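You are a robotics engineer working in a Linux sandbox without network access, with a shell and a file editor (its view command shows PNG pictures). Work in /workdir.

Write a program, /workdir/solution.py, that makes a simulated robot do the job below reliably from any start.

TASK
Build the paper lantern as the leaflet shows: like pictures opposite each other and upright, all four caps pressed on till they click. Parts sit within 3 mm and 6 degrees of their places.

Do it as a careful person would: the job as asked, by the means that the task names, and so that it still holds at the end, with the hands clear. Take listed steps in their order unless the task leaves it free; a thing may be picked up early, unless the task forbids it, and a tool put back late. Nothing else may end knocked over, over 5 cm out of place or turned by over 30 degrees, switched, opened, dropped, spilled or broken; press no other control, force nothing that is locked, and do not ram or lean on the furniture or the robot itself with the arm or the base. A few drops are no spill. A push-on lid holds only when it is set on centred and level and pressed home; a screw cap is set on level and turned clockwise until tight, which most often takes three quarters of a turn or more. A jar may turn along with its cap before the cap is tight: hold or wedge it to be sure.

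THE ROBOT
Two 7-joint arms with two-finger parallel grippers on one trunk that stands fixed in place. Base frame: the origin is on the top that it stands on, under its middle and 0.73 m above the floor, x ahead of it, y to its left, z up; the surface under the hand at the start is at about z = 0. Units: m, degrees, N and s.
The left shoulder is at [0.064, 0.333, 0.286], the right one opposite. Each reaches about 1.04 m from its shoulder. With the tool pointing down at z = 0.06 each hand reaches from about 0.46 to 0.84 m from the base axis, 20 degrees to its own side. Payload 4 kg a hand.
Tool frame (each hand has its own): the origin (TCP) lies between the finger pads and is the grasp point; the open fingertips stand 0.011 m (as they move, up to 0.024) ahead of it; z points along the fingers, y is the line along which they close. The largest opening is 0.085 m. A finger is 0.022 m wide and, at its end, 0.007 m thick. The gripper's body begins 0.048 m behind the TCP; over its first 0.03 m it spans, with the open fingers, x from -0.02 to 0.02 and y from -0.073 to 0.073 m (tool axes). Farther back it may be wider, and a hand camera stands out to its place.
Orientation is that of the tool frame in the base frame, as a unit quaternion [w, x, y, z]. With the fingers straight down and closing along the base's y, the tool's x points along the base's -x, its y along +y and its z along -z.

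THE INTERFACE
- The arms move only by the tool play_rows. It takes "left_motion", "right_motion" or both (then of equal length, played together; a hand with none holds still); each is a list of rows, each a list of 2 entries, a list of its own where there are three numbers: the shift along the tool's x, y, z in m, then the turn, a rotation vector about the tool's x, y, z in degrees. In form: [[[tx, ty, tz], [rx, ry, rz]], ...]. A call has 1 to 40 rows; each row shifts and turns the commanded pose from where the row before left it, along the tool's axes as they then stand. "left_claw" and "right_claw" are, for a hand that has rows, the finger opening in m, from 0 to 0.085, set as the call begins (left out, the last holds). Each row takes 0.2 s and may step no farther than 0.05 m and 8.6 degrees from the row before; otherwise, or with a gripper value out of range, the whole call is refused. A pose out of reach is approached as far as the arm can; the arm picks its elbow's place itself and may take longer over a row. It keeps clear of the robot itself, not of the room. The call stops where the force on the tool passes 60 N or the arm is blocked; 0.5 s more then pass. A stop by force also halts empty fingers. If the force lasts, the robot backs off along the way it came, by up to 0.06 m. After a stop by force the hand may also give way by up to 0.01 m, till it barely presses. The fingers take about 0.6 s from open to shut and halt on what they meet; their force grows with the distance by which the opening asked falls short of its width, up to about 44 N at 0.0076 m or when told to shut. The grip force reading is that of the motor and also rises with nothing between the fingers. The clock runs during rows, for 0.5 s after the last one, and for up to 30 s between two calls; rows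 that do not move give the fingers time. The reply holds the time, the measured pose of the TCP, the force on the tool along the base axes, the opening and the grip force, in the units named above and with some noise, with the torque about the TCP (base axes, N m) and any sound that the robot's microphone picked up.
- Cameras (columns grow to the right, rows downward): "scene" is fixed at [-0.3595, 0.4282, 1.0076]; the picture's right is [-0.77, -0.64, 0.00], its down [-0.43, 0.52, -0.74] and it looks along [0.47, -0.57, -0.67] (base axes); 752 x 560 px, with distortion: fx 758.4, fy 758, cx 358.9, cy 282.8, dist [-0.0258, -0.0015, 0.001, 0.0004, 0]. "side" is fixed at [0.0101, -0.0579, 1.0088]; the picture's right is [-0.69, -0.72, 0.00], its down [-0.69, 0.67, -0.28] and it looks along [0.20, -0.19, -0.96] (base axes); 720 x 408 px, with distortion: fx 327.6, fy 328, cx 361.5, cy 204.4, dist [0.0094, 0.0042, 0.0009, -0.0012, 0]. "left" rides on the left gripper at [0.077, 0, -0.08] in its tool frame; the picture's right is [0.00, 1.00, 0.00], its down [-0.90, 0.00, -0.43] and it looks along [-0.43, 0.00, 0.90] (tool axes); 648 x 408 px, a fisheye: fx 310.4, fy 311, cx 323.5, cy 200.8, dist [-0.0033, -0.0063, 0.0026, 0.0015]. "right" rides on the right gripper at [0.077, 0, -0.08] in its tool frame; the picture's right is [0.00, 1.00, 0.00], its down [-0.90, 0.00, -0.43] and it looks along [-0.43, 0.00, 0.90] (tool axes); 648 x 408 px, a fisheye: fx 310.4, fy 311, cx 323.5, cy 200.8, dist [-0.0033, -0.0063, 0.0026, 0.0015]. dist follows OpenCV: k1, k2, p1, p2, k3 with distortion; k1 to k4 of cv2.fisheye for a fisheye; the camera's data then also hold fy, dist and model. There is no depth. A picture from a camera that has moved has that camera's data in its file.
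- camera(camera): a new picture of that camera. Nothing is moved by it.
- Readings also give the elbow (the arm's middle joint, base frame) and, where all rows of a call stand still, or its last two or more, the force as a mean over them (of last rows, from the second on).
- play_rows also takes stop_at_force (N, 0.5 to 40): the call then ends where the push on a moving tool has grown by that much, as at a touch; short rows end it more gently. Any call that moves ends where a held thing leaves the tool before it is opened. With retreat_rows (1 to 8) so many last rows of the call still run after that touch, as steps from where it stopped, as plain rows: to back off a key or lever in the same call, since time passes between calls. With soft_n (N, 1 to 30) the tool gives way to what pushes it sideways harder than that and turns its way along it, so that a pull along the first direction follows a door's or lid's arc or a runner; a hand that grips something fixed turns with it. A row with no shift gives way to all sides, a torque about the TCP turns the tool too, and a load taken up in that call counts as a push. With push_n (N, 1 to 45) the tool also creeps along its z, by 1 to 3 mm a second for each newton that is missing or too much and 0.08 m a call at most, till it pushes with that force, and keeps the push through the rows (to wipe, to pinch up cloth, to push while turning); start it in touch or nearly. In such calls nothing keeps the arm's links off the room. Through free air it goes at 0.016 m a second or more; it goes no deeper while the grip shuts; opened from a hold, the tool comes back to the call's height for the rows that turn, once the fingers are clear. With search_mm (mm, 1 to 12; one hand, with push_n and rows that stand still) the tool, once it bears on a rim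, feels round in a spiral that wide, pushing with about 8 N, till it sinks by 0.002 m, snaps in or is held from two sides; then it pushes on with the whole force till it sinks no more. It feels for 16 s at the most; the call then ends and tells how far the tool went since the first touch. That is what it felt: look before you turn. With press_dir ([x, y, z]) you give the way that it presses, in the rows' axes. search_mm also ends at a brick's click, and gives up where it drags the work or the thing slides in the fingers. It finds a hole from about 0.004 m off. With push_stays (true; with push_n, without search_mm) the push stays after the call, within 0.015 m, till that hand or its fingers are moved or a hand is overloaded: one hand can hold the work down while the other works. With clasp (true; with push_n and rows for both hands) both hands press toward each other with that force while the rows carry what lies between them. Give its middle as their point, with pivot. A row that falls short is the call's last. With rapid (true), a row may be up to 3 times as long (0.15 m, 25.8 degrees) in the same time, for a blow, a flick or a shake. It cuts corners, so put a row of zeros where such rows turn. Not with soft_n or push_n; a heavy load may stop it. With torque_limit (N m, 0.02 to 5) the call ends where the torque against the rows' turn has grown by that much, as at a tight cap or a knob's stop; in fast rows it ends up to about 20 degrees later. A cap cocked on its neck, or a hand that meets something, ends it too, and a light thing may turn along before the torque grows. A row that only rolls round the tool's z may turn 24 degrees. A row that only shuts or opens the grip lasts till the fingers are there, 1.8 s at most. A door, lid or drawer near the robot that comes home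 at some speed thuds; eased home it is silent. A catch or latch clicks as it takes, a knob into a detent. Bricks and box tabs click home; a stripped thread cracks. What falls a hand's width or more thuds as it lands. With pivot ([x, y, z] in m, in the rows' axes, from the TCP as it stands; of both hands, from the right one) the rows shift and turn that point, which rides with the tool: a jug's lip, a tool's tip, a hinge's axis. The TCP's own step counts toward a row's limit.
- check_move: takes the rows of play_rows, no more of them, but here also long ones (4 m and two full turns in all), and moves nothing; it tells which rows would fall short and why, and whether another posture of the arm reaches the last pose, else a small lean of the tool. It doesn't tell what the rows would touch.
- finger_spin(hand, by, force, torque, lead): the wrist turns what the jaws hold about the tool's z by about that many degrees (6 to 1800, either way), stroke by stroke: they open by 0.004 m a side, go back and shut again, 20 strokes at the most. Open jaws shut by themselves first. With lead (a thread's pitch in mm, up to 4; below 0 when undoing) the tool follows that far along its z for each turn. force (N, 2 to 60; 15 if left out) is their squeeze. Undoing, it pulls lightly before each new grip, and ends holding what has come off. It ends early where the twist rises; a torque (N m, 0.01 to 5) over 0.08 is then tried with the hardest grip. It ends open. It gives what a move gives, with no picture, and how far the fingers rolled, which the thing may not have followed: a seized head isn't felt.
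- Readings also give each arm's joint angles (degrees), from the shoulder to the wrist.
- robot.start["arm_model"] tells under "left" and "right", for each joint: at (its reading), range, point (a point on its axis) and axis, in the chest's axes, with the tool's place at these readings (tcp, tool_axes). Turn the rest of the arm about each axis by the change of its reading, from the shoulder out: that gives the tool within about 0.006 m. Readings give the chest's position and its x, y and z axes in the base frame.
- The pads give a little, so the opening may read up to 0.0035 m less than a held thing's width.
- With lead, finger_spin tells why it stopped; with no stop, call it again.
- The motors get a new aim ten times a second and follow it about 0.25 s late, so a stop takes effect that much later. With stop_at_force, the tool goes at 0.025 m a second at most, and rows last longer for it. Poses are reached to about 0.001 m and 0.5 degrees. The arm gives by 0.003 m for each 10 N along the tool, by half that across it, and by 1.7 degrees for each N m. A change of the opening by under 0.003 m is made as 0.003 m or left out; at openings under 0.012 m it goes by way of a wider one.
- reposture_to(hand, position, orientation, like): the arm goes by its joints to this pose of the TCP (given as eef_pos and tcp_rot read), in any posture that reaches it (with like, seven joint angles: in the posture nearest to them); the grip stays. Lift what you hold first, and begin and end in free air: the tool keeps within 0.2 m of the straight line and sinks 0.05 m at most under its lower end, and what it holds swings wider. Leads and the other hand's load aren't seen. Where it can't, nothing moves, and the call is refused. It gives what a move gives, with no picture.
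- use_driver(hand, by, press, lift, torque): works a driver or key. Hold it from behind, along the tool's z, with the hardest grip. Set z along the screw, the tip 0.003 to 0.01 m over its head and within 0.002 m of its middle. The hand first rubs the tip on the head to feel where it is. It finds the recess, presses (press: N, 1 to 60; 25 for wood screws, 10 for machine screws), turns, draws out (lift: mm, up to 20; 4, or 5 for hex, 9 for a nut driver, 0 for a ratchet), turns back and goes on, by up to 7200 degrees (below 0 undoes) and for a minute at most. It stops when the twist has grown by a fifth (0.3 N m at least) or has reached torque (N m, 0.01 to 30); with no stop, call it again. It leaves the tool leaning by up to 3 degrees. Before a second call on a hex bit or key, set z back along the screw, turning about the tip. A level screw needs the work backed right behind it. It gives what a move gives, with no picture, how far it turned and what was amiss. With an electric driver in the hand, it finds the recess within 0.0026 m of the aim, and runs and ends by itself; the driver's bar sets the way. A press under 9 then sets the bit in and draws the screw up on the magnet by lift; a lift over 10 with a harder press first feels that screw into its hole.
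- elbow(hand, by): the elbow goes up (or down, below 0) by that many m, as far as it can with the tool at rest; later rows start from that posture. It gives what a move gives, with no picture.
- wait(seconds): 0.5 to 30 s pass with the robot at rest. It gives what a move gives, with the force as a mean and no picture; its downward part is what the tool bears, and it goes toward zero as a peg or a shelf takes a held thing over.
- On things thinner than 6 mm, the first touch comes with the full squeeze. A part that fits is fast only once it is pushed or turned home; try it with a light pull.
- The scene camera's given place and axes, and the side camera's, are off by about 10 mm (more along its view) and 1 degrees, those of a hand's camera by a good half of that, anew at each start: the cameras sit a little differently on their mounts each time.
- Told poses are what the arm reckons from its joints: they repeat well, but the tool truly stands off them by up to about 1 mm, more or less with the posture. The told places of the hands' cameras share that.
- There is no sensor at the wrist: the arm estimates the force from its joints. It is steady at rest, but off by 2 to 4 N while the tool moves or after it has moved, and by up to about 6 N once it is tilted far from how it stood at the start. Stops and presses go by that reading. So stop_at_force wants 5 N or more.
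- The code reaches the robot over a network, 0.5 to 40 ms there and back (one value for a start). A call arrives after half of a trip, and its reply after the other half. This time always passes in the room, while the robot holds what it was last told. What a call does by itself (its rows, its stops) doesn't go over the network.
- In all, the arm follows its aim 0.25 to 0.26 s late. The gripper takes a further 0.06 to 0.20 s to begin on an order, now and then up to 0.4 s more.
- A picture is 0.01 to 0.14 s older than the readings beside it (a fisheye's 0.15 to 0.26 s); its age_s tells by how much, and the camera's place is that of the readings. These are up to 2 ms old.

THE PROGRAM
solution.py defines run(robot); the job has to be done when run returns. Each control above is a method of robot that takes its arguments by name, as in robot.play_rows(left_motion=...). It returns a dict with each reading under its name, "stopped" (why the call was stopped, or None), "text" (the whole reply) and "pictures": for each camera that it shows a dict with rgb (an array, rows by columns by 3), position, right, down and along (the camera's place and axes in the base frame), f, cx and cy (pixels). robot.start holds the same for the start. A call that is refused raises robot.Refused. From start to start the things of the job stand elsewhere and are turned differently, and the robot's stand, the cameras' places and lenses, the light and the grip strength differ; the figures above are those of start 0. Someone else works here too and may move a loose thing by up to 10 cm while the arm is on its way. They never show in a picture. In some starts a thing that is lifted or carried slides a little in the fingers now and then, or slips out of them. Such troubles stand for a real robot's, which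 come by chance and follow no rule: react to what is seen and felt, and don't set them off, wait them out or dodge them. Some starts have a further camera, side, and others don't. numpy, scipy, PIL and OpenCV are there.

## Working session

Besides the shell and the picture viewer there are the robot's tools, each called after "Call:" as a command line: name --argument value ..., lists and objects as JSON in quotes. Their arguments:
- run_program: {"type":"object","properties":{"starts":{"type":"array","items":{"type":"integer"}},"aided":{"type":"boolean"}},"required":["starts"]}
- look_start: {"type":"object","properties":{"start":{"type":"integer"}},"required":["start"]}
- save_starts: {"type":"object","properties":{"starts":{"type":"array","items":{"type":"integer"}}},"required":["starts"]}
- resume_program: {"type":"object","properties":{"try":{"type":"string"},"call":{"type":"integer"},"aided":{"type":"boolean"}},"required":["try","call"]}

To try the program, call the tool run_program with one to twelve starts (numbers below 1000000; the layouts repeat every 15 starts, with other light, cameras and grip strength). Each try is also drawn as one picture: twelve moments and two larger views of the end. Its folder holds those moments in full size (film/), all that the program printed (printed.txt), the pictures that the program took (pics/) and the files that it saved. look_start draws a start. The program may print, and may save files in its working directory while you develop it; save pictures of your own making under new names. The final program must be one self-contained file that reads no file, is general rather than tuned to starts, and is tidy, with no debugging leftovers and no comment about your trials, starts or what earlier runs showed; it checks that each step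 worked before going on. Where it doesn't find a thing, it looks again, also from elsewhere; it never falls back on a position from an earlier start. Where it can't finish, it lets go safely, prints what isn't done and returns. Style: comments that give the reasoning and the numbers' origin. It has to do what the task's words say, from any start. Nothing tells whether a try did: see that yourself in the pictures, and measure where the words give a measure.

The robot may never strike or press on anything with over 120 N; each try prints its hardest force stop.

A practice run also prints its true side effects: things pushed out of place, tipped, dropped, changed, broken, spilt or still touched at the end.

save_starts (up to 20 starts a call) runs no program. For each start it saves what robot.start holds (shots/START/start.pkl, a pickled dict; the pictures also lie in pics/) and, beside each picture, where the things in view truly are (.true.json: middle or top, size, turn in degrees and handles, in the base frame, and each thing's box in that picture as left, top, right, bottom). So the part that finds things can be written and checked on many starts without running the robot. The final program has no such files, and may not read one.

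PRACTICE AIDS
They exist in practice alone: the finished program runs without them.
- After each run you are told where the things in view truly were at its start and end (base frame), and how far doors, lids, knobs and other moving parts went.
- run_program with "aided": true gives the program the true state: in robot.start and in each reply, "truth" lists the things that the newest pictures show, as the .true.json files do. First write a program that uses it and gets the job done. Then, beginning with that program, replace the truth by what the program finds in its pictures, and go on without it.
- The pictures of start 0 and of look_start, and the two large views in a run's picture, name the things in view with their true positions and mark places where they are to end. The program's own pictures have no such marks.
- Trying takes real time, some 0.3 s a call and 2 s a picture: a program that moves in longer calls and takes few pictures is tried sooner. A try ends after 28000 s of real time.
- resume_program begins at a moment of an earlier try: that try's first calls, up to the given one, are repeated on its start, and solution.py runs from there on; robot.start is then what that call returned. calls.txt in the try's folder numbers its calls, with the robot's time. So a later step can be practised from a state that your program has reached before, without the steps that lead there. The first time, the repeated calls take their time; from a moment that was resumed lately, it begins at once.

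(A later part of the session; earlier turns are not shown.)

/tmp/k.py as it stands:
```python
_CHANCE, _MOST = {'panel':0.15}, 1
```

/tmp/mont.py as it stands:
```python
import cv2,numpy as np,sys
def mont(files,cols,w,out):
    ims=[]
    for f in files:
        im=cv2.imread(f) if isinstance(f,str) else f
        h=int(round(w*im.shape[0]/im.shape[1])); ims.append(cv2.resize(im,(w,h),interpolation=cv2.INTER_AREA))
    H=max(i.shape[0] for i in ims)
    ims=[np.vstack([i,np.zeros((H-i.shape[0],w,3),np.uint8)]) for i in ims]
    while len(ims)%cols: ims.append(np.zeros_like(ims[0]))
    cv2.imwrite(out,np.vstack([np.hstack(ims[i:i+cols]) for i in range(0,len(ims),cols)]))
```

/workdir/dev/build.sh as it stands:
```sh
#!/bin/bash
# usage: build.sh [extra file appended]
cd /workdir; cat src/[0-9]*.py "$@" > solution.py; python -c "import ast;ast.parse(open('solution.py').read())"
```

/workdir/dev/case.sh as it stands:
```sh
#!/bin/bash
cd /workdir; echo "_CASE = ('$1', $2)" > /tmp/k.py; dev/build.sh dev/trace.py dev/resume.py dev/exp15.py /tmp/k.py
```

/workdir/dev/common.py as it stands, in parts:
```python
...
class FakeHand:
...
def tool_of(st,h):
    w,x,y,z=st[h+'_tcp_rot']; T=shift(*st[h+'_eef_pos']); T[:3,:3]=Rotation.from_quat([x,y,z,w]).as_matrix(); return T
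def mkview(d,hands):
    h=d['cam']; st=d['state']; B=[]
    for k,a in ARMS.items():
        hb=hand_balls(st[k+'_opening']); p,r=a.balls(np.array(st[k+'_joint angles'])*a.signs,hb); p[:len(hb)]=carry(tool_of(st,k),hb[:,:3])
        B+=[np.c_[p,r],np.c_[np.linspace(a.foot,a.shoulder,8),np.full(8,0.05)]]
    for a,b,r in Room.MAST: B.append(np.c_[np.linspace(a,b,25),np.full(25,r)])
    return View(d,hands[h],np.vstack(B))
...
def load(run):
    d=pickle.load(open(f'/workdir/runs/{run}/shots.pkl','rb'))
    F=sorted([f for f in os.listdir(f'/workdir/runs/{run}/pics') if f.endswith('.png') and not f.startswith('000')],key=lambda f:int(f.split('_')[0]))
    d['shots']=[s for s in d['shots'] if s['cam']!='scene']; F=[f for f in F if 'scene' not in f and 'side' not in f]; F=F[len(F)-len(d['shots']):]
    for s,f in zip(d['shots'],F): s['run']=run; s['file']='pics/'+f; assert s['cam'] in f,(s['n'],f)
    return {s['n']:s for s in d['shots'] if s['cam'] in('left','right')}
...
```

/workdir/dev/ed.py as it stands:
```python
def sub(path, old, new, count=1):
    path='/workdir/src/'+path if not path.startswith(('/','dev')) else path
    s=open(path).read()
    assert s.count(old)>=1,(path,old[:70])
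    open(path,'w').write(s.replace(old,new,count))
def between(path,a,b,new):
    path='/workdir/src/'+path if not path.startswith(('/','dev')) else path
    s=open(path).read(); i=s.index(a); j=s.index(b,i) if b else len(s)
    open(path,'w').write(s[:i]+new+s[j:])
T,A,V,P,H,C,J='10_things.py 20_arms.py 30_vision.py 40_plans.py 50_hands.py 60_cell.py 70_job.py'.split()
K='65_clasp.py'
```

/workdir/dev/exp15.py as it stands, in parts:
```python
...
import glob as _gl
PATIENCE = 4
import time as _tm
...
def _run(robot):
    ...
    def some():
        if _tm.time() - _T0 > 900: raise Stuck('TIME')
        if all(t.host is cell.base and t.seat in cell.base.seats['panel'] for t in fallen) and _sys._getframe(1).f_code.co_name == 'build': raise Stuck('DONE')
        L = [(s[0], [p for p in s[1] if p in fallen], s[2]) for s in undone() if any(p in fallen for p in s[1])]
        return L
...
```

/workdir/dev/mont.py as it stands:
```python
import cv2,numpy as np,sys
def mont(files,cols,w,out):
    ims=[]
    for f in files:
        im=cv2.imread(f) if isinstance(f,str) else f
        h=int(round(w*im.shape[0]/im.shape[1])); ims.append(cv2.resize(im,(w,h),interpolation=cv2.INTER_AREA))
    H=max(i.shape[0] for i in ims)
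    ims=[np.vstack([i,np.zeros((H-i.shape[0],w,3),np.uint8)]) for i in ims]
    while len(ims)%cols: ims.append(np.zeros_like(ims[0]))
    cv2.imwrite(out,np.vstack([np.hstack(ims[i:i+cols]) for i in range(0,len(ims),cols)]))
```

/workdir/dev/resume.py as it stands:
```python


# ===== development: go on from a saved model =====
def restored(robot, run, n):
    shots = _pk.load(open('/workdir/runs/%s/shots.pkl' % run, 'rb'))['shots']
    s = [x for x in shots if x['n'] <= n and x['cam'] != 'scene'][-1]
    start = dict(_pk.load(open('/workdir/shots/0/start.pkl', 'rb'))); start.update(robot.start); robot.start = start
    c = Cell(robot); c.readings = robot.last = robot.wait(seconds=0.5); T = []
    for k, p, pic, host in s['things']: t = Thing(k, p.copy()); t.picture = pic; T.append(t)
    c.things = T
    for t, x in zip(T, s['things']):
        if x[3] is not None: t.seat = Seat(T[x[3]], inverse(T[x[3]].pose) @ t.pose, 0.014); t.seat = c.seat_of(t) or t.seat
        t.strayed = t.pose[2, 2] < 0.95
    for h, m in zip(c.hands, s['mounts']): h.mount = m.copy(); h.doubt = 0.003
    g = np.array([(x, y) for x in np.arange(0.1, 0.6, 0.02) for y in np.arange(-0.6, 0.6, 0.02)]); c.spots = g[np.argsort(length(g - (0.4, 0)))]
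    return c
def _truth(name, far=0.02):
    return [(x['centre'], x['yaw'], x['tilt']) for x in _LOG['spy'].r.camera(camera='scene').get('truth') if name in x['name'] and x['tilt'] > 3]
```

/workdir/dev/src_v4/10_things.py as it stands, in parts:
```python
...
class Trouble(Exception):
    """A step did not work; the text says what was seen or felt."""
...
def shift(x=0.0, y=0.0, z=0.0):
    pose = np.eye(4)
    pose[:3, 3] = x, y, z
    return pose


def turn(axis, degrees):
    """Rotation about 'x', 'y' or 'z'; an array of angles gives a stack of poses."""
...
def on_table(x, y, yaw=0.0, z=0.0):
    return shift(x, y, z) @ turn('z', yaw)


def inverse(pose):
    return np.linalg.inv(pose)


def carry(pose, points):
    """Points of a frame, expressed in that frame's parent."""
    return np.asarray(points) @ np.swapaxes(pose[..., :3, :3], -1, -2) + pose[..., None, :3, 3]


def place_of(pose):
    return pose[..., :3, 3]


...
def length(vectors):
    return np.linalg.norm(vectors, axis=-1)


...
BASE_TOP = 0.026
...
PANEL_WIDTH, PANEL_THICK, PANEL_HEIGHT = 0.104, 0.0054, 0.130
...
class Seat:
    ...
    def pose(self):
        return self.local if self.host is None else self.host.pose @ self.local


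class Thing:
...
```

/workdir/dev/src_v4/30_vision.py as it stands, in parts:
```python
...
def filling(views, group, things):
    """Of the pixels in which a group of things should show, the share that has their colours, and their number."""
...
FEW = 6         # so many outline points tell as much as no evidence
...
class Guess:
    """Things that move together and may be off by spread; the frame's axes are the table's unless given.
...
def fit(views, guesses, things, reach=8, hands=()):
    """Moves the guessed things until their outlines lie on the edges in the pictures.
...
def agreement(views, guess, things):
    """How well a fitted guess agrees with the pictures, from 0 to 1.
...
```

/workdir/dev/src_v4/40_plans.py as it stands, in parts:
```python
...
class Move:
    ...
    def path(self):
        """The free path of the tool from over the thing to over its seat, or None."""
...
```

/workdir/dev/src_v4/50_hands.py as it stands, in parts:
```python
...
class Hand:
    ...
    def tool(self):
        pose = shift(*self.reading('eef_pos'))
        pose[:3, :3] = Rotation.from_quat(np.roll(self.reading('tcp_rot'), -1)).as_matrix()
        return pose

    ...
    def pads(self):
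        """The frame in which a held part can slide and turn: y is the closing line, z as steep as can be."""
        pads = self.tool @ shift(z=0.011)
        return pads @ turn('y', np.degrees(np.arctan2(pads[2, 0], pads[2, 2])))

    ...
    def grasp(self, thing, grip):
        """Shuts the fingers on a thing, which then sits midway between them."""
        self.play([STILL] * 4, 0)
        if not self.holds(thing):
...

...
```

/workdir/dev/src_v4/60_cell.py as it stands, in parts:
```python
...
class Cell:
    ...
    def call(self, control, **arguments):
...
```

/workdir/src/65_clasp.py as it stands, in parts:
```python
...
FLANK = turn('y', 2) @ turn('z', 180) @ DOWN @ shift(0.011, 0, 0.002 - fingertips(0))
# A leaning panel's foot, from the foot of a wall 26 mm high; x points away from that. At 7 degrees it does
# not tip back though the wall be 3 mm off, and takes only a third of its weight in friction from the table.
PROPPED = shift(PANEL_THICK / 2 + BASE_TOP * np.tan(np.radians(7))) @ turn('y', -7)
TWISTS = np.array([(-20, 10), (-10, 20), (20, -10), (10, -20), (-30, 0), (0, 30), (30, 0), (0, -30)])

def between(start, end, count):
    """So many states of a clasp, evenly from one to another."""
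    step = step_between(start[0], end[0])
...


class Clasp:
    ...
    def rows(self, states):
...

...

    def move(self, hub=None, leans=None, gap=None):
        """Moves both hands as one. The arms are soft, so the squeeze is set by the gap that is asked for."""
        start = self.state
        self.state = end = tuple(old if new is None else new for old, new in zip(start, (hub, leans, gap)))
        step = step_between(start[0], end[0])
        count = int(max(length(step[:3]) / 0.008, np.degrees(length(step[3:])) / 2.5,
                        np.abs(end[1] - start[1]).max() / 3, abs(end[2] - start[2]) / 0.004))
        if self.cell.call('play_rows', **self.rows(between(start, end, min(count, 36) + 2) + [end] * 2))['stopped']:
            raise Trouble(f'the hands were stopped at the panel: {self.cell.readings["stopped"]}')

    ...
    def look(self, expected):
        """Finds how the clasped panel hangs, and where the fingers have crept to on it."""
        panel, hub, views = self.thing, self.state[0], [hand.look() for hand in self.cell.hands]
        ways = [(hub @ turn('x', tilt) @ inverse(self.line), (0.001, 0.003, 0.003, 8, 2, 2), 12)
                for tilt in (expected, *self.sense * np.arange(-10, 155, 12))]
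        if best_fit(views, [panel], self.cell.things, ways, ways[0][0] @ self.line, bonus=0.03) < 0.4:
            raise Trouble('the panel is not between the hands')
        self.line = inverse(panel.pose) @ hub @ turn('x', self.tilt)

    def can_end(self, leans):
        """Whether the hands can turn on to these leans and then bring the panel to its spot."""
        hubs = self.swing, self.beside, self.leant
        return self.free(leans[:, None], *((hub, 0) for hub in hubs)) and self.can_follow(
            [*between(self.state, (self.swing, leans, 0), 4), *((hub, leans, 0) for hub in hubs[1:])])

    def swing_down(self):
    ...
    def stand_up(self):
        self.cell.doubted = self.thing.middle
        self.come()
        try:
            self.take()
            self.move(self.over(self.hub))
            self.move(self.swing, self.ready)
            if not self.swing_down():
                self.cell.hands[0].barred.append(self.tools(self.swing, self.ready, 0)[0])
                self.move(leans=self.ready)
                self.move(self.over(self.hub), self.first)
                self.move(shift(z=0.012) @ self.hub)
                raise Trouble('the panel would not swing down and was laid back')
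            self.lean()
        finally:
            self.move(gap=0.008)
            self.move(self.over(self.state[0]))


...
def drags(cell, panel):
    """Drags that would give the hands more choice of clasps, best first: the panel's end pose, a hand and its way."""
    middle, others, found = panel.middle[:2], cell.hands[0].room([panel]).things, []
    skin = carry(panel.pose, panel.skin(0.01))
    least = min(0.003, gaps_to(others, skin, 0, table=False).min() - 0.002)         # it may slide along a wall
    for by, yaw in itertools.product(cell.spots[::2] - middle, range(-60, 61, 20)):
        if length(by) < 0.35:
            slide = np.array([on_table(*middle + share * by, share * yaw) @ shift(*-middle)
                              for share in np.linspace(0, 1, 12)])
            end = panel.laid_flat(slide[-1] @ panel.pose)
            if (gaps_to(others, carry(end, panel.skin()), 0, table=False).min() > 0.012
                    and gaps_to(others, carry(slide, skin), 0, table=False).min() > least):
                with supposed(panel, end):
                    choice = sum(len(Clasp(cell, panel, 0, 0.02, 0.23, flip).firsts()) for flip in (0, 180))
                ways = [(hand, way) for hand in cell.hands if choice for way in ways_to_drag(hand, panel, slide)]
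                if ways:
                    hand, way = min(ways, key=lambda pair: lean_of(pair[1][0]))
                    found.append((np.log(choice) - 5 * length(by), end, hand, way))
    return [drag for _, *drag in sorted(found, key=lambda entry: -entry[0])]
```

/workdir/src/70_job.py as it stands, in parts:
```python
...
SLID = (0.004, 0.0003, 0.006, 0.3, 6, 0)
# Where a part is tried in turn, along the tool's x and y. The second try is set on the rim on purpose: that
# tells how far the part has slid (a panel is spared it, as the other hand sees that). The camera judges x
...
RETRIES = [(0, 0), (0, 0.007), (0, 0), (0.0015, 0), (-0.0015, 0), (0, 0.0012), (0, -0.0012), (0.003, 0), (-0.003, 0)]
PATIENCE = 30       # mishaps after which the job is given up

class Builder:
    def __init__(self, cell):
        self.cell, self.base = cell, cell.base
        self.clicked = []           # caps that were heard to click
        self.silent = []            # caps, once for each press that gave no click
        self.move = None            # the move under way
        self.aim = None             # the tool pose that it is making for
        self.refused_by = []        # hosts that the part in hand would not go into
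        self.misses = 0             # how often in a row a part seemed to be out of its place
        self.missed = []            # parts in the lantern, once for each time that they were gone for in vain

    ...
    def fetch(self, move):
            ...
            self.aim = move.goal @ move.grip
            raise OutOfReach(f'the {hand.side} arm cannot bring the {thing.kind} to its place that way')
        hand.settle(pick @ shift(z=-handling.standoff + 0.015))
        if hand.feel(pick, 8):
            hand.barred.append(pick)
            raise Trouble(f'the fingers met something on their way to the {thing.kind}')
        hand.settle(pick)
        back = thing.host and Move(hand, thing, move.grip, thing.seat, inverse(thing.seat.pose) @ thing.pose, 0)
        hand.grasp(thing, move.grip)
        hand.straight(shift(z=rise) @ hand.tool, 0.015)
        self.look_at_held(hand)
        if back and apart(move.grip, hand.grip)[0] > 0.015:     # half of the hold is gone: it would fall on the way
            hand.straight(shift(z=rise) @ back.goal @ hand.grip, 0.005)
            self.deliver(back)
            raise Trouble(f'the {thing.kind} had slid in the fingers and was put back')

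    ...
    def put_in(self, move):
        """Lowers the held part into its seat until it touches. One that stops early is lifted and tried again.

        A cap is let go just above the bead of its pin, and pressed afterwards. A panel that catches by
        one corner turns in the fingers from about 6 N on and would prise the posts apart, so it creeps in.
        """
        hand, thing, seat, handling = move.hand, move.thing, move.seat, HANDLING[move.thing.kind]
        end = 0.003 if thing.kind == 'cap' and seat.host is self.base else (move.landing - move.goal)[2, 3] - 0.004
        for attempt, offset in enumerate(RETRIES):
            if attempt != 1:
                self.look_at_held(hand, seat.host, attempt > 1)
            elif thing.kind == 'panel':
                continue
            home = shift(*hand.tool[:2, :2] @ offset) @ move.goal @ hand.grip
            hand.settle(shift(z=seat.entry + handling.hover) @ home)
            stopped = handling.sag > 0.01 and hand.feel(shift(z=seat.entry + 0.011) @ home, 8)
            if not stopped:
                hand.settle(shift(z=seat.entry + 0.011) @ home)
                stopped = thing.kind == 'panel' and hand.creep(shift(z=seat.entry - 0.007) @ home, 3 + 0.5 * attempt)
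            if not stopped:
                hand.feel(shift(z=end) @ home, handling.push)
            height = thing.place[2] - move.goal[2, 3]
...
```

```bash
cd /workdir && cat dev/common.py | head -60
```

```text
import sys,pickle,json,glob,time,os; sys.path.insert(0,'/workdir'); sys.path.insert(0,'/workdir/dev')
from solution import *
from mont import mont
np.set_printoptions(precision=3,suppress=True,linewidth=200)
NAMES={'lantern base':'base','battery candle':'candle','grooved post':'post','toadstool panel':'panel','fir panel':'panel','crown frame':'crown','post cap':'cap','panel rack':'panel rack','paper lantern leaflet':'leaflet'}
def truth_things(L,racks=True):
    T=[]
    for t in L:
        k=NAMES.get(t['name'])
        if not k: continue
        c=t['centre']; th=Thing(k,on_table(c[0],c[1],t['yaw'],c[2]-t['size'][2]/2 if k in('post','panel') or c[2]>0.04 and k!='leaflet' else 0))
        if k=='panel': th.picture=t['name'].split()[0]
        T.append(th)
    P=[t for t in T if t.kind=='post']
    if racks and len(P)==4:
        xy=np.array([p.place[:2] for p in P]); d=np.linalg.svd(xy-xy.mean(0))[2][0]
        T.append(Thing('post rack',on_table(*xy.mean(0),np.degrees(np.arctan2(d[1],d[0])))))
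    return T
def seat_up(T):
    for t in T:
        R=[r for r in T if r.kind==t.kind+' rack']
        if R: t.seat=Seat(R[0],inverse(R[0].pose)@t.pose,SEATS[R[0].kind][t.kind][1])
    return T
def layout(s):
    seen={}
    files=[f for ss in range(s%15,60,15) for f in glob.glob(f'/workdir/shots/{ss}/pics/*.true.json')]
    L=[t for f in files for t in json.load(open(f))['things']]
    for f in glob.glob('/workdir/dev/extra_truth/%d_*.json'%(s%15)): L+=json.load(open(f))
    for t in L:
        if not any(k[0]==t['name'] and np.linalg.norm(np.array(k[1])-t['centre'])<0.01 for k in seen): seen[(t['name'],tuple(t['centre']))]=t
    return truth_things(list(seen.values()))
def draw(view,things,scale=2,im=None,col=(255,0,255)):
    if im is None: im=cv2.resize(view.rgb,None,fx=scale,fy=scale,interpolation=cv2.INTER_CUBIC)[:,:,::-1].copy()
    for th in things:
        for s in th.solids:
            P=carry(th.pose,s.points); eye=place_of(view.pose); d=unit(P.mean(0)-eye); a=unit(np.cross(d,[0.3,0.5,0.8])); b=np.cross(d,a)
            r=P-eye; z=r@d
            if z.min()<=0.001: continue
            h=ConvexHull(np.c_[r@a/z,r@b/z]).vertices
            for i,j in zip(h,np.roll(h,1)):
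                uv=view.pixels(np.linspace(P[i],P[j],8)); cv2.polylines(im,[np.int32(((uv+.5)*scale-.5)*16)],False,col,1,cv2.LINE_AA,4)
    return im
_m=pickle.load(open('/workdir/shots/0/start.pkl','rb'))
ARMS={k:Arm(_m['arm_model'][k],np.array(_m['chest position'])) for k in('left','right')}
class FakeHand:
    def __init__(s): s.mount=np.eye(4); s.doubt=0.007
def tool_of(st,h):
    w,x,y,z=st[h+'_tcp_rot']; T=shift(*st[h+'_eef_pos']); T[:3,:3]=Rotation.from_quat([x,y,z,w]).as_matrix(); return T
def mkview(d,hands):
    h=d['cam']; st=d['state']; B=[]
    for k,a in ARMS.items():
        hb=hand_balls(st[k+'_opening']); p,r=a.balls(np.array(st[k+'_joint angles'])*a.signs,hb); p[:len(hb)]=carry(tool_of(st,k),hb[:,:3])
        B+=[np.c_[p,r],np.c_[np.linspace(a.foot,a.shoulder,8),np.full(8,0.05)]]
    for a,b,r in Room.MAST: B.append(np.c_[np.linspace(a,b,25),np.full(25,r)])
    return View(d,hands[h],np.vstack(B))
def classim(v):
    C={'table':(255,128,0),'brown':(0,0,255),'orange':(0,200,255),'wood':(0,255,0),'white':(255,0,255)}
    im=sum(v.colour(k)[...,None]/255*np.array(c) for k,c in C.items())
    return np.uint8(np.clip(im,0,255)*(0.3+0.7*v.clear[...,None]/255))
def full_layout(s):
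```

```bash
cd /workdir && dev/build.sh && cat > dev/tilts.py <<'E'
from common import *
def pairs(run):
    S=pickle.load(open(f'runs/{run}/shots.pkl','rb'))['shots']
    files=sorted([f for f in glob.glob(f'runs/{run}/pics/*.png') if 'scene' not in f and 'side' not in f and not os.path.basename(f).startswith('000')],key=lambda f:int(os.path.basename(f).split('_')[0]))
    H=[s for s in S if s['cam'] in('left','right')]
    assert len(H)==len(files),(len(H),len(files))
    for s,f in zip(H,files): s['path']=f
    L=[s for s in H if 'swing_down' in s['tag'] or s['tag'].startswith('look/') and 0]
    return H
from PIL import Image
out=[]
for run in sys.argv[1:]:
    H=pairs(run)
    for a,b in zip(H,H[1:]):
        if not(a['cam']=='left' and b['cam']=='right' and b['n']==a['n']+1 and a['state']['left_opening']<0.003 and a['state']['right_opening']<0.003): continue
        hands={k:FakeHand() for k in('left','right')}
        for k,m in zip(hands,a['mounts']): hands[k].mount=m; hands[k].doubt=0.003
        for s in(a,b): s['rgb']=np.array(Image.open(s['path']).convert('RGB'))
        views=[mkview(s,hands) for s in(a,b)]
        T=[Thing(k,p.copy()) for k,p,pic,h in a['things']]
        for t,x in zip(T,a['things']): t.picture=x[2]
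        panel=[t for t,x in zip(T,a['things']) if t.kind=='panel' and x[3] is None][0]
        l,r=(place_of(tool_of(a['state'],k)@inverse(FLANK)) for k in hands)
        hub=on_table(*((l+r)/2)[:2],np.degrees(np.arctan2(*(l-r)[1::-1])),(l+r)[2]/2)
        span=length(l-r); side=PANEL_WIDTH if span>0.117 else PANEL_HEIGHT
        tr=[x for x in a['truth']+b['truth'] if ' panel' in x['name'] and length(np.array(x['centre'])-place_of(hub))<0.056]
        if not tr: continue
        c=carry(inverse(hub),np.array([tr[0]['centre']]))[0]; true=np.degrees(np.arctan2(c[1],-c[2]))
        line=shift(z=PANEL_HEIGHT/2)@turn('y',90 if span>0.117 else 0)@shift(z=side/2-0.02)
        res=[]
        for tilt in np.sign(true if abs(true)>15 else out[-1][0])*np.arange(-10,155,12):
            panel.pose=hub@turn('x',tilt)@inverse(line)
            g=fit(views,[Guess([panel],(0.001,0.003,0.003,8,2,2),hub)],T,12); f,px=filling(views,[panel],T)
            ln=panel.pose@line
            res.append((np.degrees(np.arctan2(ln[2,1],ln[2,2])),agreement(views,g,T),px,g.points,g.share,f))
        out.append((true,np.array(res)))
        R=np.array(res); bst=R[R[:,1].argmax()]; nr=R[np.abs(R[:,0]-true)<9]; nr=nr[nr[:,1].argmax()] if len(nr) else R[0]*0
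        print(run,a['n'],'true %.0f'%true,'best',np.round(bst,2).tolist(),'near',np.round(nr,2).tolist())
pickle.dump(out,open('/tmp/tilts.pkl','wb'))
E
OPENBLAS_NUM_THREADS=1 timeout 400 python dev/tilts.py 092_start3023 092_start3017 092_start3019 091_start3009 2>&1 | cut -c1-170
```

```text
092_start3023 547 true 88 best [38.0, 0.8, 1025.13, 0.0, 0.0, 1.0] near [87.84, 0.75, 5269.84, 63.0, 0.75, 1.0]
092_start3023 551 true 58 best [38.0, 0.8, 962.01, 0.0, 0.0, 1.0] near [61.29, 0.76, 4127.75, 24.0, 0.79, 0.96]
092_start3023 555 true 37 best [37.29, 0.92, 3310.24, 24.0, 0.96, 0.99] near [37.29, 0.92, 3310.24, 24.0, 0.96, 0.99]
092_start3023 661 true -70 best [-70.48, 0.96, 8685.18, 124.0, 0.97, 1.0] near [-70.48, 0.96, 8685.18, 124.0, 0.97, 1.0]
092_start3023 668 true -44 best [-43.47, 0.98, 6545.95, 106.0, 0.99, 1.0] near [-43.47, 0.98, 6545.95, 106.0, 0.99, 1.0]
092_start3023 673 true -19 best [-18.59, 0.96, 2832.88, 81.0, 0.99, 0.98] near [-18.59, 0.96, 2832.88, 81.0, 0.99, 0.98]
092_start3023 677 true 1 best [-107.83, 0.83, 179.01, 3.0, 1.0, 0.96] near [0.11, 0.79, 2910.18, 81.0, 0.81, 0.98]
092_start3023 792 true -69 best [-59.48, 0.95, 7422.93, 120.0, 0.96, 1.0] near [-77.51, 0.06, 9474.01, 125.0, 0.06, 0.68]
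092_start3023 800 true -48 best [-37.45, 0.96, 5472.06, 98.0, 0.99, 0.98] near [0.0, 0.0, 0.0, 0.0, 0.0, 0.0]
092_start3023 804 true -10 best [0.58, 0.96, 5376.13, 99.0, 0.97, 0.99] near [-6.2, 0.31, 6642.82, 107.0, 0.36, 0.83]
092_start3023 917 true 117 best [47.71, 0.91, 1891.07, 7.0, 1.0, 1.0] near [113.3, 0.41, 4582.09, 73.0, 0.4, 0.95]
092_start3023 924 true 109 best [47.4, 0.91, 1793.07, 7.0, 1.0, 1.0] near [102.38, 0.49, 4844.93, 75.0, 0.48, 0.98]
092_start3023 929 true 99 best [47.37, 0.83, 1810.07, 7.0, 0.86, 1.0] near [93.07, 0.45, 5110.71, 65.0, 0.43, 0.97]
092_start3023 934 true 92 best [26.72, 0.8, 716.99, 0.0, 0.0, 1.0] near [85.12, 0.52, 5345.19, 54.0, 0.5, 0.99]
092_start3023 938 true 65 best [146.0, 0.8, 64.0, 0.0, 0.0, 1.0] near [58.16, 0.67, 6627.07, 30.0, 0.67, 0.97]
092_start3023 1049 true 115 best [47.51, 0.9, 1792.19, 6.0, 1.0, 1.0] near [110.56, 0.41, 4648.03, 77.0, 0.39, 0.97]
092_start3023 1055 true 87 best [25.95, 0.82, 703.0, 1.0, 1.0, 0.99] near [81.56, 0.82, 5425.07, 47.0, 0.83, 0.99]
092_start3023 1059 true 60 best [54.11, 0.82, 2899.89, 12.0, 0.83, 0.99] near [54.11, 0.82, 2899.89, 12.0, 0.83, 0.99]
092_start3023 1063 true 41 best [146.0, 0.79, 96.0, 0.0, 0.0, 0.99] near [49.07, 0.64, 5233.88, 19.0, 0.63, 0.95]
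092_start3023 1177 true -72 best [-62.52, 0.97, 7533.05, 118.0, 0.98, 0.99] near [-77.5, 0.08, 9283.01, 127.0, 0.07, 0.73]
092_start3023 1186 true -50 best [-38.68, 0.97, 5697.95, 101.0, 0.99, 0.99] near [-55.2, 0.05, 8080.0, 118.0, 0.05, 0.57]
092_start3023 1190 true -11 best [0.2, 0.98, 5679.18, 100.0, 0.99, 1.0] near [-7.48, 0.3, 7057.95, 108.0, 0.34, 0.83]
092_start3023 1304 true 112 best [47.28, 0.89, 1857.0, 6.0, 1.0, 0.99] near [107.71, 0.47, 4778.16, 79.0, 0.46, 0.97]
092_start3023 1311 true 83 best [38.0, 0.8, 993.95, 0.0, 0.0, 0.99] near [78.76, 0.78, 5534.18, 43.0, 0.79, 0.99]
092_start3023 1315 true 55 best [48.77, 0.91, 2006.96, 7.0, 1.0, 1.0] near [48.77, 0.91, 2006.96, 7.0, 1.0, 1.0]
092_start3023 1319 true 40 best [46.74, 0.9, 1728.13, 6.0, 1.0, 0.99] near [46.74, 0.9, 1728.13, 6.0, 1.0, 0.99]
092_start3023 1324 true 37 best [46.81, 0.89, 1714.01, 5.0, 1.0, 0.99] near [38.0, 0.8, 979.95, 0.0, 0.0, 1.0]
092_start3023 1328 true 17 best [146.0, 0.8, 96.0, 0.0, 0.0, 1.0] near [9.47, 0.74, 690.95, 61.0, 0.74, 1.0]
092_start3017 532 true -80 best [-79.22, 0.83, 8787.14, 87.0, 0.85, 0.98] near [-79.22, 0.83, 8787.14, 87.0, 0.85, 0.98]
092_start3017 540 true -58 best [-58.89, 0.71, 5983.18, 35.0, 0.71, 0.98] near [-58.89, 0.71, 5983.18, 35.0, 0.71, 0.98]
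092_start3017 544 true -41 best [-40.92, 0.88, 3341.11, 13.0, 0.92, 1.0] near [-40.92, 0.88, 3341.11, 13.0, 0.92, 1.0]
092_start3017 548 true -25 best [-26.04, 0.93, 1904.19, 32.0, 0.97, 0.99] near [-26.04, 0.93, 1904.19, 32.0, 0.97, 0.99]
092_start3017 552 true 2 best [-0.36, 0.85, 1937.0, 88.0, 0.86, 0.99] near [-0.36, 0.85, 1937.0, 88.0, 0.86, 0.99]
092_start3019 662 true -88 best [-88.09, 0.79, 10723.01, 51.0, 0.8, 0.98] near [-88.09, 0.79, 10723.01, 51.0, 0.8, 0.98]
092_start3019 669 true -85 best [-85.05, 0.78, 10419.95, 53.0, 0.79, 0.98] near [-85.05, 0.78, 10419.95, 53.0, 0.79, 0.98]
092_start3019 674 true -85 best [-85.35, 0.82, 10596.02, 58.0, 0.84, 0.98] near [-85.35, 0.82, 10596.02, 58.0, 0.84, 0.98]
092_start3019 679 true -85 best [-85.35, 0.76, 10452.96, 56.0, 0.77, 0.98] near [-85.35, 0.76, 10452.96, 56.0, 0.77, 0.98]
092_start3019 684 true -84 best [-85.14, 0.82, 10548.02, 55.0, 0.84, 0.98] near [-85.14, 0.82, 10548.02, 55.0, 0.84, 0.98]
092_start3019 688 true -84 best [-85.53, 0.8, 10597.71, 55.0, 0.82, 0.98] near [-85.53, 0.8, 10597.71, 55.0, 0.82, 0.98]
092_start3019 692 true -83 best [-85.2, 0.85, 10357.84, 57.0, 0.88, 0.98] near [-85.2, 0.85, 10357.84, 57.0, 0.88, 0.98]
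092_start3019 696 true -83 best [-85.35, 0.8, 10544.12, 65.0, 0.82, 0.98] near [-85.35, 0.8, 10544.12, 65.0, 0.82, 0.98]
092_start3019 700 true -83 best [-85.29, 0.78, 10356.89, 55.0, 0.8, 0.98] near [-85.29, 0.78, 10356.89, 55.0, 0.8, 0.98]
092_start3019 1009 true -88 best [-88.9, 0.46, 10096.12, 102.0, 0.44, 0.99] near [-88.9, 0.46, 10096.12, 102.0, 0.44, 0.99]
092_start3019 1016 true -60 best [-61.11, 0.42, 5825.0, 102.0, 0.42, 0.95] near [-61.11, 0.42, 5825.0, 102.0, 0.42, 0.95]
092_start3019 1020 true -36 best [-37.39, 0.52, 1616.06, 65.0, 0.57, 0.88] near [-37.39, 0.52, 1616.06, 65.0, 0.57, 0.88]
092_start3019 1024 true -14 best [-15.54, 0.64, 2351.12, 58.0, 0.64, 0.98] near [-15.54, 0.64, 2351.12, 58.0, 0.64, 0.98]
092_start3019 1028 true 2 best [-1.16, 0.61, 2239.18, 108.0, 0.66, 0.92] near [-1.16, 0.61, 2239.18, 108.0, 0.66, 0.92]
091_start3009 129 true -77 best [-75.88, 0.94, 8918.96, 128.0, 0.95, 1.0] near [-75.88, 0.94, 8918.96, 128.0, 0.95, 1.0]
091_start3009 137 true -58 best [-56.71, 0.93, 8738.01, 124.0, 0.94, 1.0] near [-56.71, 0.93, 8738.01, 124.0, 0.94, 1.0]
091_start3009 141 true -38 best [-38.61, 0.96, 7615.06, 109.0, 0.97, 0.99] near [-38.61, 0.96, 7615.06, 109.0, 0.97, 0.99]
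091_start3009 145 true -0 best [-0.16, 0.96, 7408.94, 110.0, 0.97, 0.99] near [-0.16, 0.96, 7408.94, 110.0, 0.97, 0.99]
091_start3009 434 true 78 best [75.42, 0.9, 7742.87, 68.0, 0.91, 0.99] near [75.42, 0.9, 7742.87, 68.0, 0.91, 0.99]
091_start3009 442 true 61 best [59.48, 0.83, 6288.94, 49.0, 0.84, 0.99] near [59.48, 0.83, 6288.94, 49.0, 0.84, 0.99]
091_start3009 447 true 50 best [49.47, 0.92, 5123.07, 21.0, 0.95, 1.0] near [49.47, 0.92, 5123.07, 21.0, 0.95, 1.0]
091_start3009 451 true 3 best [2.51, 0.78, 5186.95, 100.0, 0.81, 0.97] near [2.51, 0.78, 5186.95, 100.0, 0.81, 0.97]
```

```bash
cd /workdir && python - <<'E'
import pickle,numpy as np
S=pickle.load(open('runs/092_start3023/shots.pkl','rb'))['shots']
for s in S:
    if s['n'] in range(672,700) or s['n'] in range(800,835) or s['n'] in range(1186,1215):
        tr=[(x['name'][:5],x['centre'],x['yaw'],x['tilt']) for x in s['truth'] or [] if ('toad' in x['name'] and x['centre'][1]>-0.2) or 'panel rack' in x['name']]
        rk=[(np.round(p[:2,3],4).tolist(),round(np.degrees(np.arctan2(p[1,0],p[0,0])),1)) for k,p,pic,h in s['things'] if k=='panel rack']
        print(s['n'],s['cam'][0],tr,rk)
E
awk '($1>=676 && $1<=684) || ($1>=803 && $1<=811)' runs/092_start3023/log.txt | cut -c1-150
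```

```text
673 l [('toads', [0.355, -0.019, 0.117], -14.0, 90), ('panel', [0.244, 0.012, 0.014], -105.0, 0)] [([0.243, 0.0116], np.float64(74.7))]
674 r [('toads', [0.355, -0.019, 0.117], -14.0, 90), ('panel', [0.244, 0.012, 0.014], -105.0, 0)] [([0.243, 0.0116], np.float64(74.7))]
677 l [('toads', [0.345, -0.016, 0.116], -169.0, 90), ('panel', [0.244, 0.012, 0.014], -105.0, 0)] [([0.243, 0.0116], np.float64(74.7))]
678 r [('toads', [0.345, -0.016, 0.116], -169.0, 90), ('panel', [0.244, 0.012, 0.014], -105.0, 0)] [([0.243, 0.0116], np.float64(74.7))]
694 r [('toads', [0.343, -0.016, 0.025], -15.0, 90), ('panel', [0.244, 0.012, 0.014], -105.0, 0)] [([0.243, 0.0116], np.float64(74.7))]
800 l [('toads', [0.366, -0.022, 0.126], -16.0, 90), ('panel', [0.244, 0.012, 0.014], -105.0, 0)] [([0.2432, 0.0114], np.float64(74.6))]
801 r [('toads', [0.366, -0.022, 0.126], -16.0, 90), ('panel', [0.244, 0.012, 0.014], -105.0, 0)] [([0.2432, 0.0114], np.float64(74.6))]
804 l [('toads', [0.351, -0.018, 0.118], -168.0, 90), ('panel', [0.244, 0.012, 0.014], -105.0, 0)] [([0.2432, 0.0114], np.float64(74.6))]
805 r [('toads', [0.351, -0.018, 0.118], -168.0, 90), ('panel', [0.244, 0.012, 0.014], -105.0, 0)] [([0.2432, 0.0114], np.float64(74.6))]
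821 r [('toads', [0.341, -0.016, 0.026], -15.0, 90), ('panel', [0.244, 0.012, 0.014], -105.0, 0)] [([0.2432, 0.0114], np.float64(74.6))]
826 r [('toads', [0.341, -0.016, 0.026], -15.0, 90), ('panel', [0.244, 0.012, 0.014], -105.0, 0)] [([0.2432, 0.0114], np.float64(74.6))]
831 r [('toads', [0.341, -0.016, 0.026], -15.0, 90), ('panel', [0.244, 0.012, 0.014], -105.0, 0)] [([0.2432, 0.0114], np.float64(74.6))]
1186 l [('toads', [0.366, -0.022, 0.126], -16.0, 90), ('panel', [0.244, 0.012, 0.014], -105.0, 0)] [([0.243, 0.0115], np.float64(74.7))]
1187 r [('toads', [0.366, -0.022, 0.126], -16.0, 90), ('panel', [0.244, 0.012, 0.014], -105.0, 0)] [([0.243, 0.0115], np.float64(74.7))]
1190 l [('toads', [0.351, -0.018, 0.117], -159.0, 90), ('panel', [0.244, 0.012, 0.014], -105.0, 0)] [([0.243, 0.0115], np.float64(74.7))]
1191 r [('toads', [0.351, -0.018, 0.117], -158.0, 91), ('panel', [0.244, 0.012, 0.014], -105.0, 0)] [([0.243, 0.0115], np.float64(74.7))]
1207 r [('toads', [0.344, -0.017, 0.025], -15.0, 90), ('panel', [0.244, 0.012, 0.014], -105.0, 0)] [([0.243, 0.0115], np.float64(74.7))]
1214 r [('toads', [0.344, -0.017, 0.025], -15.0, 90), ('panel', [0.244, 0.012, 0.014], -105.0, 0)] [([0.243, 0.0115], np.float64(74.7))]
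676 923.4 l move<swing_down<stand_up<choose<_chosen 9 [0.  7.4 0.2]  -> [0.3743, 0.0553, 0.1678] lean 29.0 yaw 76.0 F [1.6, 5.5, 0.3] op 0.0 25.1 q [2
679 926.2 l move<lean<stand_up<choose<_chosen 10 [ 1.9 30.5 55.3]  -> [0.3744, 0.0548, 0.1046] lean 29.0 yaw 76.0 F [1.5, 5.7, 4.2] op 0.0 25.2 q [24,
680 927.7 l move<lean<stand_up<choose<_chosen 5 [ -0.2 -18.5  10.2]  -> [0.3535, 0.0596, 0.1043] lean 29.0 yaw 76.0 F [0.9, 3.4, 1.9] op 0.0 24.7 q [2
681 928.9 l move<lean<stand_up<choose<_chosen 3 [0.1 1.4 2.6]  -> [0.3532, 0.0599, 0.1028] lean 29.0 yaw 76.0 F [1.4, 6.8, 3.8] op 0.0 24.8 q [23, 47,
682 930.4 l move<stand_up<choose<_chosen<advance 5 [11.  -0.  -0.4]  -> [0.3561, 0.0669, 0.1022] lean 29.0 yaw 76.0 F [-1.5, 0.5, 2.9] op 0.0 27.5 q [
683 933.1 l move<stand_up<choose<_chosen<advance 11 [ -2.  -31.9 -57.9]  -> [0.3564, 0.0674, 0.1684] lean 29.0 yaw 76.0 F [-1.2, -3.2, 4.4] op 0.0 27.
803 1096.8 l move<swing_down<stand_up<choose<_chosen 15 [ 0.  14.6  0.4]  -> [0.3825, 0.0526, 0.1606] lean 47.2 yaw 75.4 F [1.1, 4.5, 5.3] op 0.0 25.3
806 1099.8 l move<lean<stand_up<choose<_chosen 11 [ 1.5 47.6 44.4]  -> [0.3818, 0.0519, 0.0956] lean 47.2 yaw 75.5 F [1.5, 4.3, 4.8] op 0.0 24.5 q [20
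807 1101.5 l move<lean<stand_up<choose<_chosen 6 [  0.4 -18.6  19.9]  -> [0.3555, 0.0595, 0.0952] lean 47.2 yaw 75.4 F [1.5, 5.1, 2.9] op 0.0 25.4 q [
808 1102.7 l move<lean<stand_up<choose<_chosen 3 [0.1 2.2 2. ]  -> [0.3553, 0.0595, 0.0934] lean 47.3 yaw 75.4 F [-0.6, 4.0, 5.8] op 0.0 24.7 q [20, 6
809 1104.2 l move<stand_up<choose<_chosen<advance 5 [11.   0.  -0.4]  -> [0.3578, 0.0667, 0.0928] lean 47.2 yaw 75.6 F [0.9, -3.9, 2.4] op 0.0 28.2 q 
810 1106.9 l move<stand_up<choose<_chosen<advance 11 [ -1.6 -49.8 -46.4]  -> [0.3584, 0.0668, 0.1611] lean 47.2 yaw 75.6 F [-1.5, -1.1, 2.7] op 0.0 27
```

```bash
cd /workdir && python - <<'E'
import pickle,numpy as np
D=pickle.load(open('/tmp/tilts.pkl','rb'))
for k in (6,12,18,30):
    err=[];sc=[]
    for true,R in D:
        s=R[:,1]*R[:,3]/(R[:,3]+k); b=R[s.argmax()]; err.append(b[0]-true); sc.append(s.max())
    err=np.array(err); print(k,'bad',[(i,round(D[i][0]),round(e),round(sc[i],2)) for i,e in enumerate(err) if abs(e)>11.5],'min score',np.round(np.sort(sc)[:5],2))
E
```

```text
6 bad [(10, 117, -69, np.float64(0.49)), (11, 109, -62, np.float64(0.49)), (12, 99, -52, np.float64(0.45)), (15, 115, -68, np.float64(0.45)), (21, -11, 12, np.float64(0.92)), (22, 112, -65, np.float64(0.45))] min score [0.4  0.4  0.43 0.45 0.45]
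12 bad [(21, -11, 12, np.float64(0.87)), (25, 40, 27, np.float64(0.3)), (26, 37, 29, np.float64(0.3))] min score [0.3  0.3  0.35 0.35 0.38]
18 bad [(21, -11, 12, np.float64(0.83)), (25, 40, 27, np.float64(0.27)), (26, 37, 29, np.float64(0.26))] min score [0.26 0.27 0.33 0.33 0.33]
30 bad [(21, -11, 12, np.float64(0.75)), (25, 40, 27, np.float64(0.22)), (26, 37, 29, np.float64(0.21))] min score [0.21 0.22 0.23 0.25 0.25]
```

```bash
cd /workdir && sed -n 36,52p src/50_hands.py; grep -n "def unit" -A3 src/*.py; grep -n "refused_by" src/*.py
```

```text
        return self.cell.readings[f'{self.side}_{name}']

    @property
    def tool(self):
        pose = shift(*self.reading('eef_pos'))
        pose[:3, :3] = Rotation.from_quat(np.roll(self.reading('tcp_rot'), -1)).as_matrix()
        return pose

    @property
    def pads(self):
        """The frame in which a held part can slide and turn: y is the closing line, z as steep as can be."""
        pads = self.tool @ shift(z=0.011)
        return pads @ turn('y', np.degrees(np.arctan2(pads[2, 0], pads[2, 2])))

    @property
    def joints(self):
        return np.array(self.reading('joint angles')) * self.arm.signs
src/10_things.py:111:def unit(vectors):
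src/10_things.py-112-    return vectors / (length(vectors)[..., None] + 1e-12)
src/10_things.py-113-
src/10_things.py-114-
src/70_job.py:25:        self.refused_by = []        # hosts that the part in hand would not go into
src/70_job.py:84:        if self.refused_by or any(hand.barred for hand in cell.hands):
src/70_job.py:85:            for failures in (self.refused_by, *(hand.barred for hand in cell.hands)):
src/70_job.py:112:        move = best_move(self.cell.hands, parts, seats) if wanted and self.base not in self.refused_by else None
src/70_job.py:123:        spare = [seat for seat in self.cell.spare_seats(part) if seat.host not in self.refused_by
src/70_job.py:281:        self.refused_by, self.misses = [], 0
src/70_job.py:290:            self.refused_by.append(move.seat.host)
src/70_job.py:322:        self.refused_by.append(seat.host)
src/70_job.py:426:                self.refused_by = []
```

```bash
cd /workdir && python - <<'E'
import sys; sys.path.insert(0,'dev')
from ed import *
between(K,"# A leaning panel's foot","TWISTS =","""# A leaning panel's foot, from the foot of a wall 26 mm high; x points away from that. Below 3 degrees it
# can tip back, and above 8 it takes a quarter of its weight in friction from the table and slides.
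PROPPED = shift(PANEL_THICK / 2 + BASE_TOP * np.tan(np.radians(5.5))) @ turn('y', -5.5)
""")
between(K,'        """Finds how the clasped panel hangs',"        self.line = inverse(panel.pose) @ hub",'''        """Finds how the clasped panel hangs, and where the fingers have crept to on it.

        A tilt that would hide it behind the hands agrees with any picture, so outline in sight counts too.
        """
        panel, hub, things, fits = self.thing, self.state[0], self.cell.things, []
        views = [hand.look() for hand in self.cell.hands]
        for tilt in (expected, *self.sense * np.arange(-10, 155, 12)):
            panel.pose = hub @ turn('x', tilt) @ inverse(self.line)
            guess = fit(views, [Guess([panel], (0.001, 0.003, 0.003, 8, 2, 2), hub)], things, 12)
            fits.append((agreement(views, guess, things) * guess.points / (guess.points + 2 * FEW), panel.pose))
        score, panel.pose = max(fits, key=lambda entry: entry[0])
        if score < 0.2:
            raise Trouble('the panel is not between the hands')
''')
sub(K,"def move(self, hub=None, leans=None, gap=None):","def move(self, hub=None, leans=None, gap=None, **guards):")
sub(K,"""        if self.cell.call('play_rows', **self.rows(between(start, end, min(count, 36) + 2) + [end] * 2))['stopped']:
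""","""        rows = self.rows(between(start, end, min(count, 36) + 2) + [end] * 2)
        if self.cell.call('play_rows', **rows, **guards)['stopped']:
""")
sub(K,"                self.move(shift(z=0.012) @ self.hub)\n","                self.move(shift(z=0.012) @ self.hub, stop_at_force=8)       # half swung, it would jam on its edge\n")
sub(K,"        if length(by) < 0.35:\n","        if 0.025 < length(by) < 0.35:       # the fingers slip by a centimetre or two\n")
sub(J,"PATIENCE = 30 ","ROUNDS = [(0, 0), (0, 0.0036), (0, -0.0036)]        # if all those fail, they are gone through again on either side\nPATIENCE = 30 ")
sub(J,"        self.misses = 0             # how often","        self.rounds = []            # the same hosts, once for each round of tries, and not forgiven\n        self.misses = 0             # how often")
sub(J,"        self.refused_by, self.misses = [], 0\n","        self.refused_by, self.rounds, self.misses = [], [], 0\n")
sub(J,"        for attempt, offset in enumerate(RETRIES):\n","        for attempt, offset in enumerate(np.add(RETRIES, ROUNDS[self.rounds.count(seat.host) % len(ROUNDS)])):\n")
sub(J,"shift(*hand.tool[:2, :2] @ offset)","shift(*hand.pads[:2, :2] @ offset)")
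sub(J,"        self.refused_by.append(seat.host)\n        raise Trouble(f'the {thing.kind} does not go","        self.refused_by.append(seat.host)\n        self.rounds.append(seat.host)\n        raise Trouble(f'the {thing.kind} does not go")
sub(J,"# Where a part is tried in turn, along the tool's x and y.","# Where a part is tried in turn, along the pads' x and y.")
E
awk 'length>120' src/*.py; sed -n '/def look(self, expected)/,/def can_end/p' src/65_clasp.py; sed -n 1,32p src/70_job.py; grep -n "def grasp" -A7 src/50_hands.py; grep -n "def command" -A16 src/50_hands.py
```

```text
    def look(self, expected):
        """Finds how the clasped panel hangs, and where the fingers have crept to on it.

        A tilt that would hide it behind the hands agrees with any picture, so outline in sight counts too.
        """
        panel, hub, things, fits = self.thing, self.state[0], self.cell.things, []
        views = [hand.look() for hand in self.cell.hands]
        for tilt in (expected, *self.sense * np.arange(-10, 155, 12)):
            panel.pose = hub @ turn('x', tilt) @ inverse(self.line)
            guess = fit(views, [Guess([panel], (0.001, 0.003, 0.003, 8, 2, 2), hub)], things, 12)
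            fits.append((agreement(views, guess, things) * guess.points / (guess.points + 2 * FEW), panel.pose))
        score, panel.pose = max(fits, key=lambda entry: entry[0])
        if score < 0.2:
            raise Trouble('the panel is not between the hands')
        self.line = inverse(panel.pose) @ hub @ turn('x', self.tilt)

    def can_end(self, leans):
# --------------------------------------------------------------------------------------- building

# The leaflet's steps: the kind of part, its picture, and which of the base's seats for that kind it takes.
STEPS = [('candle', None, [0]), ('post', None, [0, 1, 2, 3]), ('panel', 'toadstool', [0, 2]), ('panel', 'fir', [1, 3]),
         ('crown', None, [0]), ('cap', None, [0, 1, 2, 3])]
# How a part may be off between the pads, which leave it free in their own plane only.
IN_HAND = (0.0007, 0.0003, 0.001, 0.3, 1.2, 0)
TURNED = (0.001, 0.0003, 0.0005, 0.3, 4, 0)         # its height is known by touch
SHIFTED = (0.0015, 0.0003, 0.0015, 0.3, 0.3, 0)     # its turn was seen by the other hand
SLID = (0.004, 0.0003, 0.006, 0.3, 6, 0)
# Where a part is tried in turn, along the pads' x and y. The second try is set on the rim on purpose: that
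# tells how far the part has slid (a panel is spared it, as the other hand sees that). The camera judges x
# less well, as it looks at the part from that side.
RETRIES = [(0, 0), (0, 0.007), (0, 0), (0.0015, 0), (-0.0015, 0), (0, 0.0012), (0, -0.0012), (0.003, 0), (-0.003, 0)]
ROUNDS = [(0, 0), (0, 0.0036), (0, -0.0036)]        # if all those fail, they are gone through again on either side
PATIENCE = 30       # mishaps after which the job is given up


class Builder:
    def __init__(self, cell):
        self.cell, self.base = cell, cell.base
        self.clicked = []           # caps that were heard to click
        self.silent = []            # caps, once for each press that gave no click
        self.move = None            # the move under way
        self.aim = None             # the tool pose that it is making for
        self.refused_by = []        # hosts that the part in hand would not go into
        self.rounds = []            # the same hosts, once for each round of tries, and not forgiven
        self.misses = 0             # how often in a row a part seemed to be out of its place
        self.missed = []            # parts in the lantern, once for each time that they were gone for in vain

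    def build(self):
        for _ in range(PATIENCE):
120:    def grasp(self, thing, grip):
121-        """Shuts the fingers on a thing, which then sits midway between them."""
122-        self.play([STILL] * 4, 0)
123-        if not self.holds(thing):
124-            raise Trouble(f'the fingers did not get hold of the {thing.kind}')
125-        self.held, self.grip, self.gripped, thing.seat = thing, grip, self.reading('opening'), None
126-
127-    def straight(self, target, pace=0.03):
95:    def command(self, control, **arguments):
96-        """Makes a call that moves this hand and tells whether it was stopped. A held thing has to be there still."""
97-        stopped = self.cell.call(control, **arguments)['stopped'] or ''
98-        if self.held is not None:
99-            self.held.pose = self.tool @ inverse(self.grip)
100-            if 'left the tool' in stopped or not self.holds(self.held):
101-                thing, self.held = self.held, None
102-                self.cell.lose(thing)
103-                raise Trouble(f'the {thing.kind} slipped out of the {self.side} hand')
104-        return bool(stopped)
105-
106-    def play(self, rows, opening=None, **guards):
107-        """Plays rows and tells whether they were stopped."""
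108-        claw = {} if opening is None else {f'{self.side}_claw': float(np.clip(opening, 0, FULLY_OPEN))}
109-        return any(self.command('play_rows', **{f'{self.side}_motion': rows[first:first + 40]}, **claw, **guards)
110-                   for first in range(0, len(rows), 40))
111-
```

```bash
cd /workdir && python - <<'E'
import sys; sys.path.insert(0,'dev')
from ed import *
sub(J,"        self.refused_by, self.rounds, self.misses = [], [], 0\n","        self.refused_by, self.misses = [], 0\n")
sub(J,"        hand.grasp(thing, move.grip)\n","        hand.grasp(thing, move.grip)\n        self.rounds = []\n")
sub(J,"# the same hosts, once for each round of tries, and not forgiven","# hosts, once for each round of tries that failed with this grip")
E
sed -i 's/^PATIENCE = 4/PATIENCE = 6/; s/> 900: raise/> 600: raise/' dev/exp15.py; awk '$1>=490 && $1<=503' runs/092_start3023/log.txt | cut -c1-100; sed -n '494,500p' runs/092_start3023/calls.txt;  awk '$1>=630 && $1<=642' runs/092_start3021/log.txt | cut -c1-100; dev/case.sh 092_start3023 495
```

```text
492 659.8 l command<_dropping<travel 14 [ 60.1 -61.5 -20.6] 0.085 -> [0.1905, -0.2385, 0.2375] lean 
493 660.5 l command<_dropping<steady_look 1 [0. 0. 0.]  -> [0.1905, -0.2383, 0.2379] lean 11.9 yaw -
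496 668.7 l command<_dropping<travel 9 [  16.9 -180.5  -35.6] 0.0 -> [0.3626, -0.1549, 0.2433] lean 
497 671.1 l command<_dropping<travel 9 [132.1 -91.6 -18.5] 0.0 -> [0.4823, -0.0408, 0.2512] lean 10.
498 671.8 l command<_dropping<straight 1 [-0.5 -1.  -0.8]  -> [0.4821, -0.041, 0.2522] lean 10.1 yaw
499 672.5 l command<_dropping<straight 1 [-0.2 -0.9  0.2]  -> [0.4807, -0.0403, 0.2523] lean 10.4 ya
500 673.2 l command<_dropping<straight 1 [ 0.3  0.6 -0. ]  -> [0.4812, -0.0407, 0.2516] lean 10.1 ya
501 674.0 l command<_dropping<straight 1 [ 0.2 -0.1 -0.6]  -> [0.4817, -0.0401, 0.252] lean 10.4 yaw
503 676.9 r command<_dropping<travel 8 [-181.4 -213.4  159.7] 0.0 -> [0.3667, -0.4435, 0.3272] lean 
494 659.8 s play_rows
495 660.5 s play_rows
496 660.6 s camera
497 666.4 s check_move
498 668.7 s play_rows
499 671.1 s play_rows
500 671.8 s play_rows
630 847.1 l command<_dropping<steady_look 1 [0. 0. 0.]  -> [0.3435, 0.2124, 0.1897] lean 23.9 yaw -8
633 850.6 l command<_dropping<travel 13 [ 36.5 -67.2   2. ] 0.085 -> [0.4272, 0.2347, 0.1898] lean 2
634 851.3 l command<_dropping<steady_look 1 [0. 0. 0.]  -> [0.427, 0.2346, 0.19] lean 24.2 yaw 2.1 F
637 854.1 l command<_dropping<travel 10 [-11.2 -94.1   6.2] 0.085 -> [0.374, 0.3269, 0.1897] lean 23
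638 854.8 l command<_dropping<steady_look 1 [0. 0. 0.]  -> [0.374, 0.327, 0.1897] lean 24.0 yaw 57.5
641 859.9 l command<_dropping<travel 12 [-131.1  -57.9   82.9] 0.013999999999999999 -> [0.2252, 0.29
642 862.8 l command<_dropping<travel 12 [138.9 -57.8 -45.7] 0.013999999999999999 -> [0.3285, 0.1866,
```

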